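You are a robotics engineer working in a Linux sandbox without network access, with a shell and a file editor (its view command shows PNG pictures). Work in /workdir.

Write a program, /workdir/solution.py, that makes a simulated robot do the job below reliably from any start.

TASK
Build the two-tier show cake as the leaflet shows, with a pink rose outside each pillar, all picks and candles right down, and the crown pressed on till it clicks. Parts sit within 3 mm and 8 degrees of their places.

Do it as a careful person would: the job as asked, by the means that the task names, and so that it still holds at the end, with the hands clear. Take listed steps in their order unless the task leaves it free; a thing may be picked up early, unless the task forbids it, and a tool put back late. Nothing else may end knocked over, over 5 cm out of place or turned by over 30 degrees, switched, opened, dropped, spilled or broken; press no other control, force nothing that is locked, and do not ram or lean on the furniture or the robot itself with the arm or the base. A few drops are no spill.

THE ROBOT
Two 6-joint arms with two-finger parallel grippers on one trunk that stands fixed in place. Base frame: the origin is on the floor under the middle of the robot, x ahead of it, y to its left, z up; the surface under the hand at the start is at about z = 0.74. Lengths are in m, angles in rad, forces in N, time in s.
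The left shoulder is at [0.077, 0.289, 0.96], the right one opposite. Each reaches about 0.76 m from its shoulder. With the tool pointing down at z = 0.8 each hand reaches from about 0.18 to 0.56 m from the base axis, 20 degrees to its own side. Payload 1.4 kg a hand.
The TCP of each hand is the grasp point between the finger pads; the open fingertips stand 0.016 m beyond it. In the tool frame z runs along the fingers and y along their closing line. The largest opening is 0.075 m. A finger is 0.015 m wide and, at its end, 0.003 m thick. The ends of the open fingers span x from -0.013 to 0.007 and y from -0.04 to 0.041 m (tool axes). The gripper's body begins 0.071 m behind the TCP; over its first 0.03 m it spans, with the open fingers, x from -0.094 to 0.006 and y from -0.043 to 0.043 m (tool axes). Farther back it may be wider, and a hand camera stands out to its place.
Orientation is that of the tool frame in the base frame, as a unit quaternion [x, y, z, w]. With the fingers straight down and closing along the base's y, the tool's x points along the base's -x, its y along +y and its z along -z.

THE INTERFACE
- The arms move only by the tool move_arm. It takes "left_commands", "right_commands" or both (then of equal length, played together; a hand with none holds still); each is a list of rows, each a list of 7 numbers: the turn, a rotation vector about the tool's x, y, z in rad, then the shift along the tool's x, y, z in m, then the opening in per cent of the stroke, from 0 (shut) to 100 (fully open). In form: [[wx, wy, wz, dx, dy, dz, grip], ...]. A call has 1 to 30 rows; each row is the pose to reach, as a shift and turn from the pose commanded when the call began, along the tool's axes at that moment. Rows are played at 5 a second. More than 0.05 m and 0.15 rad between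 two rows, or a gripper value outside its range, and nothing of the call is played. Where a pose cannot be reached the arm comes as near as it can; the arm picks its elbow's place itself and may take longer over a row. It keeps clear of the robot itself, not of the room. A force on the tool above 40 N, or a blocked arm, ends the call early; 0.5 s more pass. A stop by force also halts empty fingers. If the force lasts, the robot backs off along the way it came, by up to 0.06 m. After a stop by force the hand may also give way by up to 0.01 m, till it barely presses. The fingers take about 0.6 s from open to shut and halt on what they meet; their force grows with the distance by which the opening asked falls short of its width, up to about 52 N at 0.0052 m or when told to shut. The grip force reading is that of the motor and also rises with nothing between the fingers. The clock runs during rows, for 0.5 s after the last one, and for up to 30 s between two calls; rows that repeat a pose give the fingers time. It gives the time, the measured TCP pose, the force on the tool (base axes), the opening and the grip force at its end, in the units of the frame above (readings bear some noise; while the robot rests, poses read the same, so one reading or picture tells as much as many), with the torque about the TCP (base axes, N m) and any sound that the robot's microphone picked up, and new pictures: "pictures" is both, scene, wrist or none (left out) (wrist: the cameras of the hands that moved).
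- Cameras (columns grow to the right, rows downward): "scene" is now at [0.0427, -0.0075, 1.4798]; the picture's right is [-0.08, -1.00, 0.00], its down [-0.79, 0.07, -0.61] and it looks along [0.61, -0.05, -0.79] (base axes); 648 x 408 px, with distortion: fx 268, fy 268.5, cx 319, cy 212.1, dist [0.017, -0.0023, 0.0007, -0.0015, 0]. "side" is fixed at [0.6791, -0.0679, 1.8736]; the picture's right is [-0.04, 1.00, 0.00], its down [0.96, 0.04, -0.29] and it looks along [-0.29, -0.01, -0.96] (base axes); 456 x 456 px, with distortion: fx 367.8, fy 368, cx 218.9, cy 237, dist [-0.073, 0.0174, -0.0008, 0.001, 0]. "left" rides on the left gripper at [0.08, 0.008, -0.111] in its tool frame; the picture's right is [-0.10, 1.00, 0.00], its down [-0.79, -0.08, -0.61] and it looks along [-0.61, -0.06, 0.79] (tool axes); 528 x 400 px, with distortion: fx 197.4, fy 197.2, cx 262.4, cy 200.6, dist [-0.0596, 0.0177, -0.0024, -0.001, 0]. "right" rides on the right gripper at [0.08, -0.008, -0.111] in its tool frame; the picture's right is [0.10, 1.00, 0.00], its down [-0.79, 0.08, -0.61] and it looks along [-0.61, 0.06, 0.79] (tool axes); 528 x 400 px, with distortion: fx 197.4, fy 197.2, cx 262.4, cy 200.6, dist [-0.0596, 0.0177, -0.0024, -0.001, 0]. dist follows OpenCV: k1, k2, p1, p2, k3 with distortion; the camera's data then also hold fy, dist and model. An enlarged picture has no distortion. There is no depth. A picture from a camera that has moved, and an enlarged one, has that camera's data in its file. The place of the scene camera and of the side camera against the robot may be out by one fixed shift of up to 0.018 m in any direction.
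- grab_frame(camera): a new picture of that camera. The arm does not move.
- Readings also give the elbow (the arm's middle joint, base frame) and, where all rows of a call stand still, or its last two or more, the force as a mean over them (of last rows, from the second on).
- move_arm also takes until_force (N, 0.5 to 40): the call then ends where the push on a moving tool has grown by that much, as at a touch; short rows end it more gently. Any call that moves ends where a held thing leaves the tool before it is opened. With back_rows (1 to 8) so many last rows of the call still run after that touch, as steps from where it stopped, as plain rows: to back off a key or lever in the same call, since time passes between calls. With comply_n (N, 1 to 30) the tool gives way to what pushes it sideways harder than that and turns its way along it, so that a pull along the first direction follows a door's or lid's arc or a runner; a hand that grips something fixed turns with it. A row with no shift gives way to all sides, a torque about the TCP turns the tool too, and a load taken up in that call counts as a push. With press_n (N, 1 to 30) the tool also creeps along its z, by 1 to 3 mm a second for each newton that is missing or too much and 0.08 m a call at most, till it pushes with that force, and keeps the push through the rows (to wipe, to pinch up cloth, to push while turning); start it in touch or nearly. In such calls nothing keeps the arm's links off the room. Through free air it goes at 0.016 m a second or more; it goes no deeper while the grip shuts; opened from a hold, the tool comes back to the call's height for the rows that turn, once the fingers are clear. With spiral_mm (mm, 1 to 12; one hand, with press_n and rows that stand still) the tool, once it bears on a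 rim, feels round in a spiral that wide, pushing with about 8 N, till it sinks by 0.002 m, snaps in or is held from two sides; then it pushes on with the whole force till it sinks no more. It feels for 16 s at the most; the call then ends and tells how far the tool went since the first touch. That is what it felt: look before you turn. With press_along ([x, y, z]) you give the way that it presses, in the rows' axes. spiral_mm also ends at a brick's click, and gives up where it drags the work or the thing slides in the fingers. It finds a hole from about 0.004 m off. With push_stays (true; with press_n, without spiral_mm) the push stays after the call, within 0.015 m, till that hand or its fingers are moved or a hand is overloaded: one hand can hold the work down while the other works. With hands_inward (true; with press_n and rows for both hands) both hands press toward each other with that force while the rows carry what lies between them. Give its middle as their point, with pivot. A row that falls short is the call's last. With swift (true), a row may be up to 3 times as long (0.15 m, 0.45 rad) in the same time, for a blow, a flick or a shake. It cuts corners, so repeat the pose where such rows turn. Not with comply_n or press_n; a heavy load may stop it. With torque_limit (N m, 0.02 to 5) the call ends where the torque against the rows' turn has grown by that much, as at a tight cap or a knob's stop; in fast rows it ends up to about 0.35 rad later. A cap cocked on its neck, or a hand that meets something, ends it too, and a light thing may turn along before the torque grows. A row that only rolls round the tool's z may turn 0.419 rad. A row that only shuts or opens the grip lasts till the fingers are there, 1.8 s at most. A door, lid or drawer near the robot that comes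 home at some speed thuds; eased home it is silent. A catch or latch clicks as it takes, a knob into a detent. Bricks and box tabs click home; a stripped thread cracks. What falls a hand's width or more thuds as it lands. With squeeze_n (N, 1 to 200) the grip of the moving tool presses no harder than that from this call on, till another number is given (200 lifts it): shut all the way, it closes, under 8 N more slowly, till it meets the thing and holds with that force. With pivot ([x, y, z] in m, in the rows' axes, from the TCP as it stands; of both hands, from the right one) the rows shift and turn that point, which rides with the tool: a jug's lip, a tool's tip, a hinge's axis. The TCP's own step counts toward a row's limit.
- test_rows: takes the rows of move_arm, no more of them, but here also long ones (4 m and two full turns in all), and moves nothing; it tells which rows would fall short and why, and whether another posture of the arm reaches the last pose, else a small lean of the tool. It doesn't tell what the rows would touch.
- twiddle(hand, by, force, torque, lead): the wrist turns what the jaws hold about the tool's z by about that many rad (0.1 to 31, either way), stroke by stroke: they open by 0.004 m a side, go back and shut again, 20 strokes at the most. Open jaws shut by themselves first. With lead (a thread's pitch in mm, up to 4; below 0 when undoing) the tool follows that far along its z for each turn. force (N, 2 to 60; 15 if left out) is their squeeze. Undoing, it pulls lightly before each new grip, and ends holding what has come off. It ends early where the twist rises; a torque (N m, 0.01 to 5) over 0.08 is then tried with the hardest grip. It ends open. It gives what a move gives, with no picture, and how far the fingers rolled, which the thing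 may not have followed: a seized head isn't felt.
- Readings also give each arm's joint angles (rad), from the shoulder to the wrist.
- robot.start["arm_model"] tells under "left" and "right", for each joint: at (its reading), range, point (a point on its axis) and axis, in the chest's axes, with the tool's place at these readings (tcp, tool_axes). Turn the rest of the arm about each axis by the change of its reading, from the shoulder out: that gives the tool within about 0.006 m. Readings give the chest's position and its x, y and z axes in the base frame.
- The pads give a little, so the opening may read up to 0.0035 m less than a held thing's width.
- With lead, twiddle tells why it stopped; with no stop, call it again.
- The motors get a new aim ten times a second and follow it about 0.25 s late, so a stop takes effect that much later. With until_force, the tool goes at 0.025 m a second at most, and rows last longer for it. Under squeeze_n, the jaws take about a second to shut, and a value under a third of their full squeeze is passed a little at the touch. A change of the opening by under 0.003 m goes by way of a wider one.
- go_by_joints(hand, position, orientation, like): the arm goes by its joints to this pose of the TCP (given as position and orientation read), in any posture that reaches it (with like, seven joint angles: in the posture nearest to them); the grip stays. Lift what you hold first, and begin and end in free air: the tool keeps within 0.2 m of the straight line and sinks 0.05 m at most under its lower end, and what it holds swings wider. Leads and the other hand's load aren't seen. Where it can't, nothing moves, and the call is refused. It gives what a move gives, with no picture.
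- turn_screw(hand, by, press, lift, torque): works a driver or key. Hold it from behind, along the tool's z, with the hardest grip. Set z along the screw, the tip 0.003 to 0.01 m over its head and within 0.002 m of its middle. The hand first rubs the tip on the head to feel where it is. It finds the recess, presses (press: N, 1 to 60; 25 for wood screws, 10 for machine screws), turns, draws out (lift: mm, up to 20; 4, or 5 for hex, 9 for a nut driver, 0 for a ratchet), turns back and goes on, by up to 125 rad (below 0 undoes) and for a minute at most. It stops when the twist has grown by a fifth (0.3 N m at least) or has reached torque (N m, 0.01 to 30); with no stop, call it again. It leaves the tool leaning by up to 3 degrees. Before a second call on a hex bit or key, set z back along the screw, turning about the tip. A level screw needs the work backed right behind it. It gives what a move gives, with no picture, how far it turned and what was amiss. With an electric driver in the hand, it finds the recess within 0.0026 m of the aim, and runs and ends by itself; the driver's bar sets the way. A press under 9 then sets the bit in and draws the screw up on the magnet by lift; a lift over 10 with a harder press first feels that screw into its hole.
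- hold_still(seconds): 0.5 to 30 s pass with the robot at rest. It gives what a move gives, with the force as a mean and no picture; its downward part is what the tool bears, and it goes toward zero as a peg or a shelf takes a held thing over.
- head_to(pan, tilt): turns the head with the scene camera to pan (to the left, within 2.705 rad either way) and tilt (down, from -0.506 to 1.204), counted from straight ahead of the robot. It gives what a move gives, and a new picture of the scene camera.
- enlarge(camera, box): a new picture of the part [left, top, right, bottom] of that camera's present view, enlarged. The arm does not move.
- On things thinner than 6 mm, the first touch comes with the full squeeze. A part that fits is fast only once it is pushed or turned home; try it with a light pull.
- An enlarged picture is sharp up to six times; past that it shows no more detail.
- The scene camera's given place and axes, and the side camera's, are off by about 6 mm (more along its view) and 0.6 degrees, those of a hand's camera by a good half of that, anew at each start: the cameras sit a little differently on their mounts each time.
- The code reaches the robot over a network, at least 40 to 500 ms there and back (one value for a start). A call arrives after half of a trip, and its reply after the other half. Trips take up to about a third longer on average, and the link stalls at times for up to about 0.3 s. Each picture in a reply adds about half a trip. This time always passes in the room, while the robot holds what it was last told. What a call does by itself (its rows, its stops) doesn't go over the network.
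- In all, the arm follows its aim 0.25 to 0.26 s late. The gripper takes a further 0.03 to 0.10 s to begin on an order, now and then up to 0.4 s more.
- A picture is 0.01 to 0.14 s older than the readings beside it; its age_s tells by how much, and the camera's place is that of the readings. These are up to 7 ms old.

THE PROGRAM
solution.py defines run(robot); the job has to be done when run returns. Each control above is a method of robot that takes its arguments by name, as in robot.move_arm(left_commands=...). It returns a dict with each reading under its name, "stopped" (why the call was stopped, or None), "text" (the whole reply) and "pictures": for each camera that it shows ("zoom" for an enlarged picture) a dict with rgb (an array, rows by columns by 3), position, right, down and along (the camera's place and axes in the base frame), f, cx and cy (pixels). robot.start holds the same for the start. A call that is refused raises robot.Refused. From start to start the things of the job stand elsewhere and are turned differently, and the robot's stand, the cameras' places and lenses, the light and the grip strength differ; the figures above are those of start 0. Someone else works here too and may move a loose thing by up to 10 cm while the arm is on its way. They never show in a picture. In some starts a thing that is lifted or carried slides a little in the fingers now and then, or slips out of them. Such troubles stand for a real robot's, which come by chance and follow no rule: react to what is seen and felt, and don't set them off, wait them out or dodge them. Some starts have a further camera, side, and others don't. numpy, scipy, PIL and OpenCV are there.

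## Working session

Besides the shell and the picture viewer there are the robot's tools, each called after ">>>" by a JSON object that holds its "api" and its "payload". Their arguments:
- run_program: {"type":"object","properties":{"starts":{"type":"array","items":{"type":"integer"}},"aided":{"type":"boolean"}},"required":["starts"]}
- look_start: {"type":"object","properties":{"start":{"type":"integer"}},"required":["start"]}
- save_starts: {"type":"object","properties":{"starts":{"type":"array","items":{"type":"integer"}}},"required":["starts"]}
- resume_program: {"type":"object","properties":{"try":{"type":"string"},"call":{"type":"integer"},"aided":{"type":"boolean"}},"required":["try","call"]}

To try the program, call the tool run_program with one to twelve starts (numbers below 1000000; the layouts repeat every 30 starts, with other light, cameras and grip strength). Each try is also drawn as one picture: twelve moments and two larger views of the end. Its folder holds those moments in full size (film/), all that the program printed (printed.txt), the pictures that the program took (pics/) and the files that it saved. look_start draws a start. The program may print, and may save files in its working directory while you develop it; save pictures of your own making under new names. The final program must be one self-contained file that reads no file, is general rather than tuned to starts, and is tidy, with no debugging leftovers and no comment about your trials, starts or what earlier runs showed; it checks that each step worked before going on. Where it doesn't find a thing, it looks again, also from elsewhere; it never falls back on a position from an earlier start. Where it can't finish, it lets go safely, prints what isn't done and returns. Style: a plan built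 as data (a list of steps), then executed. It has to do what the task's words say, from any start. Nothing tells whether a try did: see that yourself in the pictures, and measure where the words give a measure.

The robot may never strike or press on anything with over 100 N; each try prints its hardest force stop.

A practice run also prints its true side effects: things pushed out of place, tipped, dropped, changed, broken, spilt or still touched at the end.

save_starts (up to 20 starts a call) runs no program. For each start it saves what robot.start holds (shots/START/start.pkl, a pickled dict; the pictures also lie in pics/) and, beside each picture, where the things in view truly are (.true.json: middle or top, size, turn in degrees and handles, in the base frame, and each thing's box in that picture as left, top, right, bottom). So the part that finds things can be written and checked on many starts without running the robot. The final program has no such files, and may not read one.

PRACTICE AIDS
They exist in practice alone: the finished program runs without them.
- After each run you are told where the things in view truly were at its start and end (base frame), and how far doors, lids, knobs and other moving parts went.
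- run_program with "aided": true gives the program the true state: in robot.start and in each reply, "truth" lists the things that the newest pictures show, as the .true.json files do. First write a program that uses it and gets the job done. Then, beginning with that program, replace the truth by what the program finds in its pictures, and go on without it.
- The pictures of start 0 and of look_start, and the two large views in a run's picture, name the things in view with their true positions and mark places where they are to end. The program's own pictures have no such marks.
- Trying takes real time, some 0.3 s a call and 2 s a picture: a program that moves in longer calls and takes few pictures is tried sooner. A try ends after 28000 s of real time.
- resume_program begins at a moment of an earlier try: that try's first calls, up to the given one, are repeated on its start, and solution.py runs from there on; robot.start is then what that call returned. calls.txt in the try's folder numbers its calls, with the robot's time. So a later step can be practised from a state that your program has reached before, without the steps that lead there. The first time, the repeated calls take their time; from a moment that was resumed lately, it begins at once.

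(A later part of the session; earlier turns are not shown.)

View /workdir/tmp/a.png

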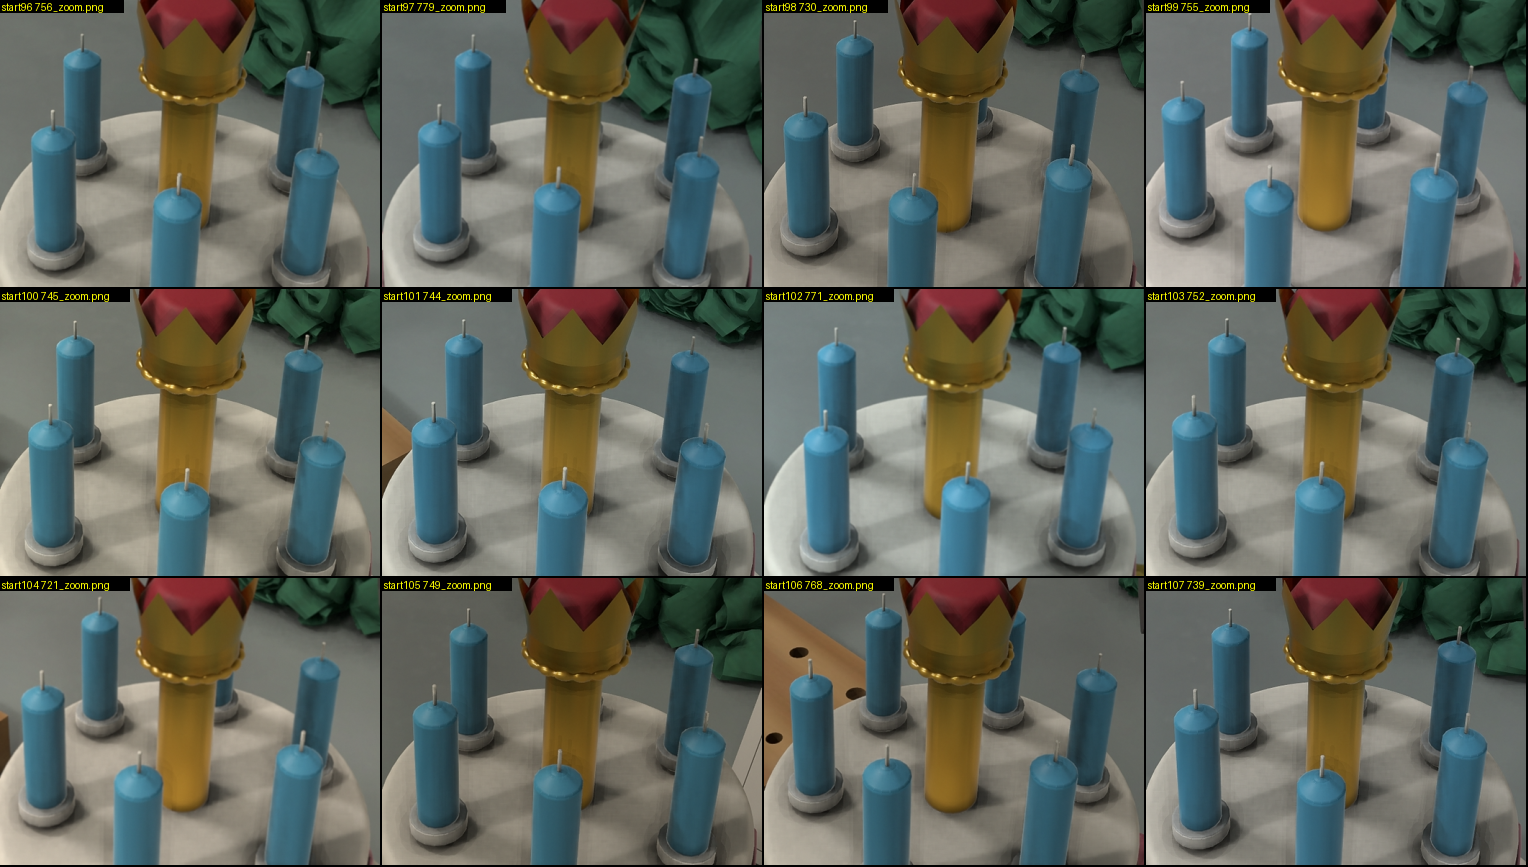

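```bash
cd /workdir && sed -n 1,560p solution.py
```

```text
"""Builds the two-tier show cake: pillars, roses, upper tier, candles and crown.

Each arm is first calibrated on the holes of the lower tier. Every part is then
found with the hand's camera, measured again in the fingers over its place,
lowered and checked where it sits. Lengths are in metres, profiles in millimetres.
"""
from dataclasses import dataclass, field, replace

import cv2
import numpy as np
from scipy.optimize import least_squares
from scipy.spatial.transform import Rotation

UP = np.array([0.0, 0.0, 1.0])
TABLE = 0.74
RACK_FLOOR = TABLE + 0.008
FLOORS = (RACK_FLOOR + 0.018, RACK_FLOOR, TABLE)    # the block on a rack, the rack's board and the table


class Trouble(Exception):
    """A step did not work."""


# ---------------------------------------------------------------- geometry

def spin(vector):
    return cv2.Rodrigues(np.asarray(vector, float).reshape(3, 1))[0]


def unspin(matrix):
    return Rotation.from_matrix(matrix).as_rotvec()


def unit(vector):
    return np.asarray(vector, float) / np.linalg.norm(vector)


def flat(vector):
    return np.asarray(vector) * [1, 1, 0]


def apart(a, b):
    """Distance as seen from above."""
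    return np.linalg.norm(flat(np.asarray(a) - b), axis=-1)


def heading(vector):
    return np.arctan2(vector[1], vector[0])


def wrap(angle, period=2 * np.pi):
    return (angle + period / 2) % period - period / 2


def ring(radius, count):
    angles = np.arange(count) * 2 * np.pi / count
    return radius * np.c_[np.cos(angles), np.sin(angles), 0 * angles]


def facing(yaw, lean):
    """Tool axes with the fingers down, then leaning by lean toward yaw."""
    return spin(UP * yaw) @ spin([0, np.pi - lean, 0])


def swing(start, end):
    """The shortest turn from one direction to another."""
    axis = np.cross(start, end)
    return spin(axis / (np.linalg.norm(axis) + 1e-12) * np.arctan2(np.linalg.norm(axis), start @ end))


@dataclass(frozen=True)
class Pose:
    p: np.ndarray
    R: np.ndarray = field(default_factory=lambda: np.eye(3))

    def __matmul__(self, other):
        if isinstance(other, Pose):
            return Pose(self.p + self.R @ other.p, self.R @ other.R)
        return self.p + np.asarray(other) @ self.R.T

    def __add__(self, shift):
        return Pose(self.p + shift, self.R)

    def inverse(self):
        return Pose(-self.p @ self.R, self.R.T)

    def turned(self, turn, about):
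        return Pose(about + turn @ (self.p - about), turn @ self.R)

    @property
    def axis(self):
        return self.R[:, 2]

    @property
    def tilt(self):
        return np.arccos(np.clip(self.R[2, 2], -1, 1))

    @property
    def yaw(self):
        return heading(self.R[:, 0])


def level(place, z, yaw):
    return Pose(flat(place) + UP * z, spin(UP * yaw))


class Chain:
    """An arm's six joints as the motors read them."""

    JOINTS = [0, 1, 3, 4, 5, 6]

    def __init__(self, start, hand):
        model, chest = start["arm_model"][hand], np.array(start["chest position"])
        self.rest, self.limits, points, axes = (
            np.array(model[key], float)[self.JOINTS] for key in ("at", "range", "point", "axis"))
        self.points = points + chest
        self.axes = axes / np.linalg.norm(axes, axis=1)[:, None]
        self.tool = Pose(model["tcp"] + chest, Rotation.from_matrix(np.array(model["tool_axes"]).T).as_matrix())
        upper, fore = np.cross(self.axes[2], np.diff(self.points[1:4], axis=0))
        self.straight = self.limits[2, 0] = self.rest[2] - np.arccos(unit(upper) @ unit(fore))      # of the elbow

    def walk(self, q):
        turn, shift, axes, points = np.eye(3), np.zeros(3), [], []
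        for axis, point, angle in zip(self.axes, self.points, q - self.rest):
            axes.append(turn @ axis)
            points.append(turn @ point + shift)
            step = spin(axis * angle)
            shift, turn = shift + turn @ (point - step @ point), turn @ step
        return Pose(shift, turn) @ self.tool, np.array(axes), np.array(points)

    def pose(self, q):
        return self.walk(q)[0]

    def solve(self, goal, q, margin=0.02):
        """Joint angles near q that reach the goal, or None."""
        scale = np.array([1, 1, 1, 0.2, 0.2, 0.2])
        for _ in range(40):
            here, axes, points = self.walk(q)
            error = scale * np.r_[goal.p - here.p, unspin(goal.R @ here.R.T)]
            if np.linalg.norm(error) < 1e-5:
                return q
            J = scale[:, None] * np.vstack([np.cross(axes, here.p - points).T, axes.T])
            step = np.linalg.solve(J.T @ J + 1e-5 * np.eye(6), J.T @ error)
            step *= min(1, 0.4 / np.abs(step).max())
            q = np.clip(q + step, self.limits[:, 0] + margin, self.limits[:, 1] - margin)
        return None

    def sway(self, q):
        """How far the true angles lie from those read, for one unit of each of the arm's flaws.

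        These are six offsets, the give of four joints under the arm's weight and a shift of the tool.
        """
        tool, axes, at = self.walk(q)
        mass = np.array([0, 1.0, 0.9, 0.4, 0.4, 0.8])
        middle = np.array([at[0], (at[1] + at[2]) / 2, (at[2] + at[3]) / 2, at[4], at[5], tool @ [-0.044, 0, -0.09]])
        load = [axes[j] @ np.cross(mass[j:] @ (middle[j:] - at[j]), -9.81 * UP) for j in range(6)]
        J = np.vstack([np.cross(axes, tool.p - at).T, 0.2 * axes.T])
        return np.hstack([np.eye(6), np.diag(load)[:, 1:5], np.linalg.solve(J.T @ J + 1e-6 * np.eye(6), J[:3].T)])


# ---------------------------------------------------------------- pictures

HUES = {"pink": (318, 358, 0.3), "red": (335, 365, 0.6), "yellow": (41, 64, 0.5), "gold": (25, 60, 0.5),
        "blue": (182, 215, 0.35), "wood": (12, 38, 0.25)}


@dataclass(frozen=True)
class View:
    """A picture free of distortion, the camera's pose and the colour that white has in it."""
    rgb: np.ndarray
    f: float
    centre: np.ndarray
    camera: Pose
    white: np.ndarray

    @staticmethod
    def of(picture, white=np.ones(3)):
        axes = Rotation.from_matrix(np.array([picture[key] for key in ("right", "down", "along")]).T).as_matrix()
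        return View(picture["rgb"], picture["f"], np.array([picture["cx"], picture["cy"]]),
                    Pose(np.array(picture["position"], float), axes), white)

    def project(self, points):
        local = (np.asarray(points) - self.camera.p) @ self.camera.R
        return local[..., :2] / np.maximum(local[..., 2:], 1e-3) * self.f + self.centre

    def on_level(self, pixels, z):
        plane = (np.asarray(pixels, float) - self.centre) / self.f
        rays = np.concatenate([plane, np.ones(plane.shape[:-1] + (1,))], -1) @ self.camera.R.T
        return self.camera.p + rays * (z - self.camera.p[2]) / np.minimum(rays[..., 2:], -1e-3)

    def scale(self, points):
        """Pixels to the metre at some points."""
        return self.f / np.maximum((points - self.camera.p) @ self.camera.axis, 0.02)

    def shows(self, points, border=0):
        pixels = self.project(points)
        return ((pixels >= border) & (pixels < np.array(self.rgb.shape[1::-1]) - border)).all(-1)

    def sample(self, image, points):
        pixels = self.project(points).reshape(1, -1, 2).astype(np.float32)
        return cv2.remap(image, pixels, None, cv2.INTER_LINEAR)[0]

    def box(self, points, pad):
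        pixels, size = self.project(points).reshape(-1, 2), np.array(self.rgb.shape[1::-1])
        low = np.clip(pixels.min(0) - pad, 0, size - 40)
        return [int(edge) for edge in (*low, *np.clip(pixels.max(0) + pad, low + 40, size))]

    def discs(self, pose, centres, radii):
        """Middles and areas, in the picture, of discs in the xy plane of a pose."""
        corners = self.project(pose @ (centres[:, None] + radii[:, None, None] * ring(1, 12)))
        after = np.roll(corners, -1, 1)
        cross = corners[..., 0] * after[..., 1] - corners[..., 1] * after[..., 0]
        area = cross.sum(1) + 1e-9
        return ((corners + after) * cross[..., None]).sum(1) / (3 * area[:, None]), np.abs(area) / 1.91

    def colour(self, name):
        """Mask of the pixels of a colour."""
        balanced = cv2.GaussianBlur(self.rgb.astype(np.float32), (0, 0), 1.0) / self.white.astype(np.float32)
        hue, saturation, value = cv2.split(cv2.cvtColor(balanced + 2, cv2.COLOR_RGB2HSV))
        if name == "white":
            return ((saturation < 0.25) & (value > 55)).astype(np.uint8)
        low, high, least = HUES[name]
        return (((hue - low) % 360 < high - low) & (saturation > least) & (value > 14)).astype(np.uint8)

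    def dark_spots(self):
        """Column, row and area of each dark ellipse on a light ground."""
        grey = cv2.GaussianBlur(self.rgb.astype(np.float32).mean(2), (0, 0), 0.6)
        ground = cv2.morphologyEx(cv2.GaussianBlur(grey, (0, 0), 1), cv2.MORPH_CLOSE, np.ones((61, 61), np.uint8))
        spots = []
        for pixels in blobs((grey < 0.68 * ground) & (ground > 50), least=8):
            ellipse = 4 * np.pi * np.sqrt(np.linalg.det(np.cov(pixels.T) + np.eye(2) / 12))
            if abs(len(pixels) / ellipse - 1) < 0.03 + 1 / len(pixels):
                spots.append([*pixels.mean(0), len(pixels)])
        return np.array(spots).reshape(-1, 3)


def blobs(mask, least):
    """The pixels of each patch of a mask that has at least so many."""
    count, labels, stats, _ = cv2.connectedComponentsWithStats(mask.astype(np.uint8))
    for label in range(1, count):
        x, y, width, height, area = stats[label]
        if area >= least:
            yield np.argwhere(labels[y:y + height, x:x + width] == label)[:, ::-1] + [x, y]


# ---------------------------------------------------------------- the parts

@dataclass(frozen=True)
class Part:
    """A turned part. Its origin is its foot; heights count from there."""
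    name: str
    profile: tuple          # (height, radius) in mm
    head: tuple = ()        # the rough profile of a top that is told by its colour alone
    colour: str = "white"
    pick: float = 0.0       # length that goes into a hole
    hold: float = 0.0       # height at which the fingers take it
    width: float = 0.0      # its width there
    smooth: float = 1.0     # height up to which the profile is exact
    squeeze: float = 20.0
    floors: tuple = (RACK_FLOOR,)       # heights at which its foot may be found, the usual one first
    jags: tuple = ()        # (height, radius) of the valleys and the tips of a ring of six points

    @property
    def length(self):
        return max(height for height, _ in self.profile + self.head + self.jags) / 1000

    @property
    def radius(self):
        return max(radius for _, radius in self.profile + self.head + self.jags) / 1000

    def hull(self, low=0.0):
        """Points round what there is of it above a height."""
        return np.vstack([ring(radius / 1000, 12) + UP * max(height / 1000, low)
                          for height, radius in self.profile + self.head + self.jags])


PILLAR = Part("pillar", ((0, 0), (0, 0.8), (10, 5.3), (28, 5.3), (28, 11), (32, 11), (34, 8.5), (60, 8), (63, 11),
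                         (74, 11), (74, 0)), pick=0.028, hold=0.066, width=0.022)
PINK = Part("pink rose", ((0, 0), (0, 0.8), (9, 4), (28, 4), (28, 10), (30, 14), (31, 14), (31, 0)),
            ((31, 0), (31, 10.5), (36, 13.5), (42, 16.5), (44, 16), (48, 12), (51, 5), (51, 0)),
            "pink", pick=0.028, hold=0.044, width=0.03, smooth=0.0275)
YELLOW = replace(PINK, name="yellow rose", colour="yellow")
CANDLE = Part("candle", ((0, 0), (0, 0.9), (6.6, 3), (17.6, 3), (17.6, 5), (20.5, 5.2), (20.5, 8), (24.3, 8),
                         (24.3, 5.6), (58, 5.6), (61, 1.7), (61, 0)),
              colour="blue", pick=0.018, hold=0.048, width=0.011)
CROWN = Part("crown", ((0.7, 0), (0.7, 13.9), (1.2, 14.8), (2.2, 15.1), (3.1, 14.7), (3.5, 13.5), (8.3, 13.5),
                       (12.4, 14.1), (16.6, 14.8), (21.6, 11.8), (23.4, 10), (23.8, 0)),
             colour="red", hold=0.017, width=0.028, squeeze=200, floors=FLOORS, jags=((16.6, 15.5), (29, 17.6)))
POST = Part("post", ((0, 0), (0, 7.7), (49.7, 7.85), (50, 7.5), (50, 4.3), (56.6, 4.3), (58, 3.3), (58, 0)),
            colour="gold", hold=0.03, width=0.016, squeeze=200, floors=tuple(floor + 0.054 for floor in FLOORS))
PLATE = Part("plate", ((0, 0), (0, 66), (3, 66), (3, 57), (40, 57), (46, 54), (46, 0)))
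STUD = 0.008                                        # length of the post's top that goes into the crown
PEGS = ring(0.042, 6) @ spin(UP * np.pi / 6).T      # between the candle holes; every second one is there
PEG = 0.008                                         # length of a peg under the plate


class Tier:
    """A tier's pose (the middle of its top), its holes and the parts that stand in them."""

    def __init__(self, name, holes, radii, period, radius, level):
        self.name, self.holes, self.radii, self.period = name, holes, np.array(radii), period
        self.radius, self.level = radius, level
        self.pose = None
        self.parts = {}

    @property
    def empty(self):
        return [hole for hole in range(len(self.holes)) if hole not in self.parts]

    def seat(self, hole, part):
        """Where the foot of a part is when it is right down in a hole."""
        return self.pose @ (self.holes[hole] - UP * part.pick)

    def around(self):
        return np.vstack([self.pose @ ring(self.radius, 12), self.pose.p + UP * 0.05])


# ---------------------------------------------------------------- finding things

def outline(profile, eye, jags=()):
    """Points and steps along the outline of a turned shape, in its own frame, as seen from eye."""
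    height, radius = np.array(profile, float).T / 1000
    run = np.r_[0, np.cumsum(np.hypot(np.diff(height), np.diff(radius)))]
    at = np.unique(np.r_[run, np.arange(0, run[-1], 0.001)].round(5))
    mesh = np.interp(at, run, radius)[:, None, None] * ring(1, 48) + np.interp(at, run, height)[:, None, None] * UP
    beside = np.roll(mesh, -1, 1)
    front = (np.cross(beside[1:] - mesh[:-1], mesh[1:] - beside[:-1]) * (eye - mesh[:-1])).sum(2) > 0
    level, upright = front[1:] != front[:-1], front != np.roll(front, 1, 1)
    start = np.vstack([mesh[1:-1][level], mesh[:-1][upright]])
    end = np.vstack([beside[1:-1][level], mesh[1:][upright]])
    if jags:
        corners = np.array([(place * jag[1] + UP * jag[0]) / 1000 for place, jag in zip(ring(1, 12), jags * 6)])
        zigzag = np.linspace(corners, np.roll(corners, -1, 0), 13)
        start, end = np.vstack([start, *zigzag[:-1]]), np.vstack([end, *zigzag[1:]])
    middle = (start + end) / 2
    sight = middle + np.linspace(0.002, 0.03, 15)[:, None, None] * unit(eye)
    seen = (apart(sight, 0) > np.interp(sight[..., 2], height, radius, left=0, right=0) - 0.0003).all(0)
    return middle[seen], (end - start)[seen]


def edge_field(image, blur):
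    """Direction and clearness of the edges in an image, with faint ones raised to the level of strong ones."""
    image = cv2.GaussianBlur(image, (0, 0), blur)
    gx, gy = (np.atleast_3d(cv2.Sobel(image, -1, *way, scale=0.31 * np.hypot(blur, 1))) for way in ((1, 0), (0, 1)))
    xx, yy, xy = (gx * gx).mean(2), (gy * gy).mean(2), (gx * gy).mean(2)
    peak = cv2.dilate(xx + yy, np.ones((2 * int(2 * blur) + 3,) * 2, np.uint8))
    return np.dstack([xx - yy, 2 * xy, xx + yy]) / (peak + 0.04 ** 2)[..., None]


class Outline:
    """The outline that a part at a pose has in a view, and how well edges of the picture bear it out."""

    def __init__(self, view, part, pose, low):
        eye = pose.inverse() @ view.camera.p
        points, steps = outline(part.profile, eye, part.jags)
        keep = (points[:, 2] > low) & (points[:, 2] < part.smooth)
        points, steps = points[keep], steps[keep]
        if part.head:
            points, steps = map(np.vstack, zip((points, steps), outline(part.head, eye)))
        self.points, self.ragged = points, np.arange(len(points)) >= keep.sum()
        along = view.project(pose @ (points + steps)) - view.project(pose @ points)
        length = np.linalg.norm(along, axis=1) + 1e-9
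        self.across = along[:, ::-1] * [1, -1] / length[:, None]
        self.share = length * np.where(self.ragged, 0.3, 1)
        self.share /= self.share.sum()

    def match(self, fields, pixels):
        """For each row of pixels, one for each point: from 0 (no edge along the outline) to 1."""
        edges = np.zeros(pixels.shape[:2] + (3,), np.float32)
        for image, chosen in zip(fields, (~self.ragged, self.ragged)):
            if chosen.any():
                edges[:, chosen] = cv2.remap(image, pixels[:, chosen].astype(np.float32), None, cv2.INTER_LINEAR)
        angle = 2 * np.arctan2(self.across[:, 1], self.across[:, 0])
        return np.maximum(2 * (edges[..., 0] * np.cos(angle) + edges[..., 1] * np.sin(angle)) - edges[..., 2], 0)


class Fit:
    """Finds the pose near a guess at which a part's outline lies on edges, and the share of it that does.

    spread is how far the guess may be out: shifts along its three axes, then tilts about
    the first two through the place where the part is held. The part is hidden below low.
    """

    PRIOR = np.array([1, 1, 1, 1, 1, 0.1])

    def __init__(self, view, part, guess, spread, low=-1.0):
        self.view, self.part, self.guess, self.low = view, part, guess, low
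        self.spread = np.r_[spread, np.radians(5 if part.jags else 0)]
        self.pivot, self.scale = UP * part.hold, view.scale(guess.p)
        coarse, fine = self.fields(max(0.0006, self.spread[:3].max() / 7)), self.fields(0.00012)
        starts = [x for yaw in (range(-5, 6, 2) if part.jags else [0]) for x in self.search(coarse, yaw)]
        results = [self.snap(fine, self.snap(fine, x, 0.0012)[0], 0.0006) for x in starts]
        x, _ = max(results, key=lambda result: result[1] - 0.004 * result[0][:5] @ result[0][:5])
        x, self.share = self.snap(fine, x, 0.0005)
        self.pose = self.placed(np.r_[x[:5], 0])

    def fields(self, blur):
        light = np.log(self.view.rgb.astype(np.float32) + 12)
        paint = cv2.morphologyEx(self.view.colour(self.part.colour), cv2.MORPH_CLOSE, np.ones((5, 5), np.uint8))
        return (edge_field(light, max(1.0, blur * self.scale)),
                edge_field(paint.astype(np.float32), max(1.0, max(blur, 0.0008) * self.scale)))

    def placed(self, x):
        turn = Rotation.from_euler("XYZ", x[3:] * self.spread[3:]).as_matrix()
        return self.guess @ Pose(x[:3] * self.spread[:3] + self.pivot - turn @ self.pivot, turn)

    def pixels(self, xs, points):
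        turns = Rotation.from_euler("XYZ", xs[:, 3:] * self.spread[3:]).as_matrix()
        moved = (points - self.pivot) @ turns.transpose(0, 2, 1) + self.pivot + xs[:, None, :3] * self.spread[:3]
        return self.view.project(self.guess @ moved)

    def search(self, fields, yaw):
        """A few distinct starting points, by trying many at random."""
        random, middle = np.random.default_rng(0), np.r_[np.zeros(5), yaw]
        line = Outline(self.view, self.part, self.placed(middle), self.low)
        xs = middle + random.normal(0, [1.3] * 5 + [0.6], (4000, 6))
        for step in (0.3, 0.15, 0.08, 0.04):
            score = line.match(fields, self.pixels(xs, line.points)) @ line.share - 0.003 * (xs[:, :5] ** 2).sum(1)
            order = np.argsort(-score)[:400]
            marks, starts = self.pixels(xs[order], line.points[::10]) / self.scale, [0]
            for k in range(1, len(order)):
                if len(starts) < 4 and np.abs(marks[starts] - marks[k]).max((1, 2)).min() > 0.0015:
                    starts.append(k)
            best = xs[order[starts]]
            xs = np.vstack([best, np.repeat(best, 150, 0) + random.normal(0, step, (150 * len(best), 6))])
        return best

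    def snap(self, fields, x, reach):
        """Draws the outline to the nearest edges within reach."""
        line = Outline(self.view, self.part, self.placed(x), self.low)
        start, way = self.pixels(x[None], line.points)[0], np.linspace(-1, 1, 31)[:, None]
        steps = way * np.where(line.ragged, 0.0025, reach) * self.scale
        match = line.match(fields, start + steps[..., None] * line.across)
        peak = (match * (1 - 0.3 * way ** 2)).argmax(0).clip(1, 29)
        before, top, after = (match[peak + k, np.arange(len(peak))] for k in (-1, 0, 1))
        found = (peak - 15 + np.clip((after - before) / (4 * top - 2 * before - 2 * after + 1e-6), -1, 1)) * steps[16]
        noise = np.where(line.ragged, 0.0006 * self.scale, max(0.00013 * self.scale, 0.5))

        def misses(y):
            return (((self.pixels(y[None], line.points)[0] - start) * line.across).sum(1) - found) / noise

        def cost(y):
            return np.r_[np.sqrt(20 * line.share * top) * np.arctan(misses(y) / 2) * 2, y * self.PRIOR]

        x = least_squares(cost, x, method="lm", ftol=1e-4).x
        return x, line.share @ (np.minimum(top * 2, 1) * np.exp(-(misses(x) / 2.5) ** 2))


def fit_holes(view, tier, guess, spread, farthest=0.012):
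    """The pose near guess that puts a tier's empty holes on dark spots, and the holes that it does.

    spread is how far the guess may be out: three shifts, then three turns about its middle.
    A spot counts if it seems to lie within farthest of a hole.
    """
    spots, holes, spread = view.dark_spots(), np.array(tier.empty), np.array(spread, float)
    x, seen = np.zeros(6), []

    def placed(y):
        return Pose(guess.p + y[:3] * spread[:3], spin(y[3:] * spread[3:]) @ guess.R)

    for reach in (farthest, 0.007, 0.004, 0.002) if len(spots) and len(holes) else ():
        middles, areas = view.discs(placed(x), tier.holes[holes], tier.radii[holes])
        gaps = np.linalg.norm(middles[:, None] - spots[:, :2], axis=2)
        gaps[np.abs(np.log(areas[:, None] / spots[:, 2])) > 0.7] = np.inf
        paired = gaps.min(1) < reach * view.scale(guess @ tier.holes[holes])
        seen, targets = holes[paired], spots[gaps.argmin(1)[paired], :2]
        if not len(seen):
            break
        x = least_squares(lambda y: np.r_[(view.discs(placed(y), tier.holes[seen], tier.radii[seen])[0]
                                           - targets).ravel() / 0.2, y], x, method="lm").x
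    return placed(x), [int(hole) for hole in seen]


def spot_parts(view, part, foot):
    """Rough places of all that looks like this part standing with its foot at a height."""
    mask, shape = view.colour(part.colour), part.hull(part.pick)
    if part.colour == "white":
        racks = np.zeros_like(mask)
        for pixels in blobs(view.colour("wood"), least=mask.size / 100):
            cv2.fillConvexPoly(racks, cv2.convexHull(pixels.astype(np.int32)), 1)
        mask &= cv2.erode(racks, np.ones((5, 5), np.uint8))
    mask = cv2.morphologyEx(cv2.morphologyEx(mask, cv2.MORPH_CLOSE, np.ones((3, 3), np.uint8)),
                            cv2.MORPH_OPEN, np.ones((3, 3), np.uint8))
    places = []
    for pixels in blobs(mask, least=25):
        place = view.on_level(pixels.mean(0), foot + part.hold) - UP * part.hold
        share = len(pixels) / cv2.contourArea(cv2.convexHull(view.project(place + shape).astype(np.float32)))
        if part.colour == "white":
            ground = view.on_level(pixels, foot + part.pick)
            nearest = ground[apart(ground, view.camera.p).argmin()]
            place = nearest + part.radius * unit(flat(nearest - view.camera.p)) - UP * part.pick
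        if 0.25 < share < 1.3 and view.shows(place + shape).all():
            places.append(place)
    return places


def match_pattern(view, tier):
    """Poses of a level tier that explain most dark spots and coloured parts, anywhere in the view."""
    spots = view.dark_spots()
    marks = view.on_level(spots[:, :2], tier.level)
    _, areas = view.discs(Pose(np.zeros(3)), marks, np.full(len(marks), tier.radii.mean()))
    found = [(mark, None) for mark in marks[np.abs(np.log(spots[:, 2] / areas)) < 0.9]]
    for part in set(tier.parts.values()) - {PILLAR}:
        found += [(place, part) for place in spot_parts(view, part, tier.level - part.pick)]
    if len(found) < 3:
        return []
    seen, model = np.array([place[:2] for place, _ in found]) @ [1, 1j], tier.holes[:, :2] @ [1, 1j]
    alike = np.array([[tier.parts.get(hole) == part for _, part in found] for hole in range(len(model))])
    hole, mark = np.nonzero(alike)
    one, other = np.triu_indices(len(hole), 1)
    span = model[hole[one]] - model[hole[other]]
    turn = (seen[mark[one]] - seen[mark[other]]) / (span + 1e-9)
    usable = (np.abs(span) > 0.035) & (np.abs(np.abs(turn) - 1) < 0.15)
    turn = turn[usable]
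    centre = seen[mark[one[usable]]] - turn * model[hole[one[usable]]]
    gaps = np.where(alike, np.abs((centre[:, None] + turn[:, None] * model)[..., None] - seen), 1).min(2)
    score = np.exp(-(gaps / 0.006) ** 2).sum(1)
    poses = []
    for k in np.argsort(-score):
        if score[k] < max(2.7, 0.4 * len(model), score.max() - 0.8):
            break
        yaw = np.angle(turn[k])
        if all(abs(wrap(yaw - pose.yaw)) > 0.2 for pose in poses):
            poses.append(Pose(np.array([centre[k].real, centre[k].imag, tier.level]), spin(UP * yaw)))
    return poses


def sight_tier(view, tier, guess):
    """A tier's pose in the frame of a camera whose own pose may be some degrees out, or None."""
    best, most = None, 5
    for pitch in (0, -0.06, 0.06, -0.12, 0.12):
        tilted = replace(view, camera=view.camera @ Pose(np.zeros(3), spin([pitch, 0, 0])))
        for pose in match_pattern(tilted, tier)[:1]:
            turn = wrap(pose.yaw - guess.yaw, tier.period)
            pose, seen = fit_holes(tilted, tier, Pose(pose.p, spin(UP * turn) @ guess.R), [0.02] * 3 + [0.1] * 3)
            if len(seen) > most:
                best, most = tilted.camera.inverse() @ pose, len(seen)
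    return best


def evidence(view, tier, pose, seen):
    """The share of a tier's holes and coloured parts, of those in view, that show where a pose has them."""
    masks = {part: view.colour(part.colour) for part in set(tier.parts.values()) - {PILLAR}}
    marks = [hole in seen for hole in tier.empty if view.shows(pose @ tier.holes[hole], 6)]
    for hole, part in tier.parts.items():
        head = pose @ (tier.holes[hole] + UP * (part.hold - part.pick))
        if part in masks and view.shows(head, 6):
            marks.append(view.sample(masks[part], head + ring(0.003, 8)).mean() > 0.5)
    return sum(marks) / max(len(marks), 4)


def locate_tier(view, tier):
    """The pose of a tier that stands anywhere in a view, or None."""
    best, most = None, 0.0
    for pose in match_pattern(view, tier):
        pose, seen = fit_holes(view, tier, pose, [0.01, 0.01, 0.001, 0.01, 0.01, 0.1])
        pose, score = level(pose.p, tier.level, pose.yaw), evidence(view, tier, pose, seen)
        if score < 0.65:
            continue
        for hole in (hole for hole, part in tier.parts.items() if part is PILLAR):
```

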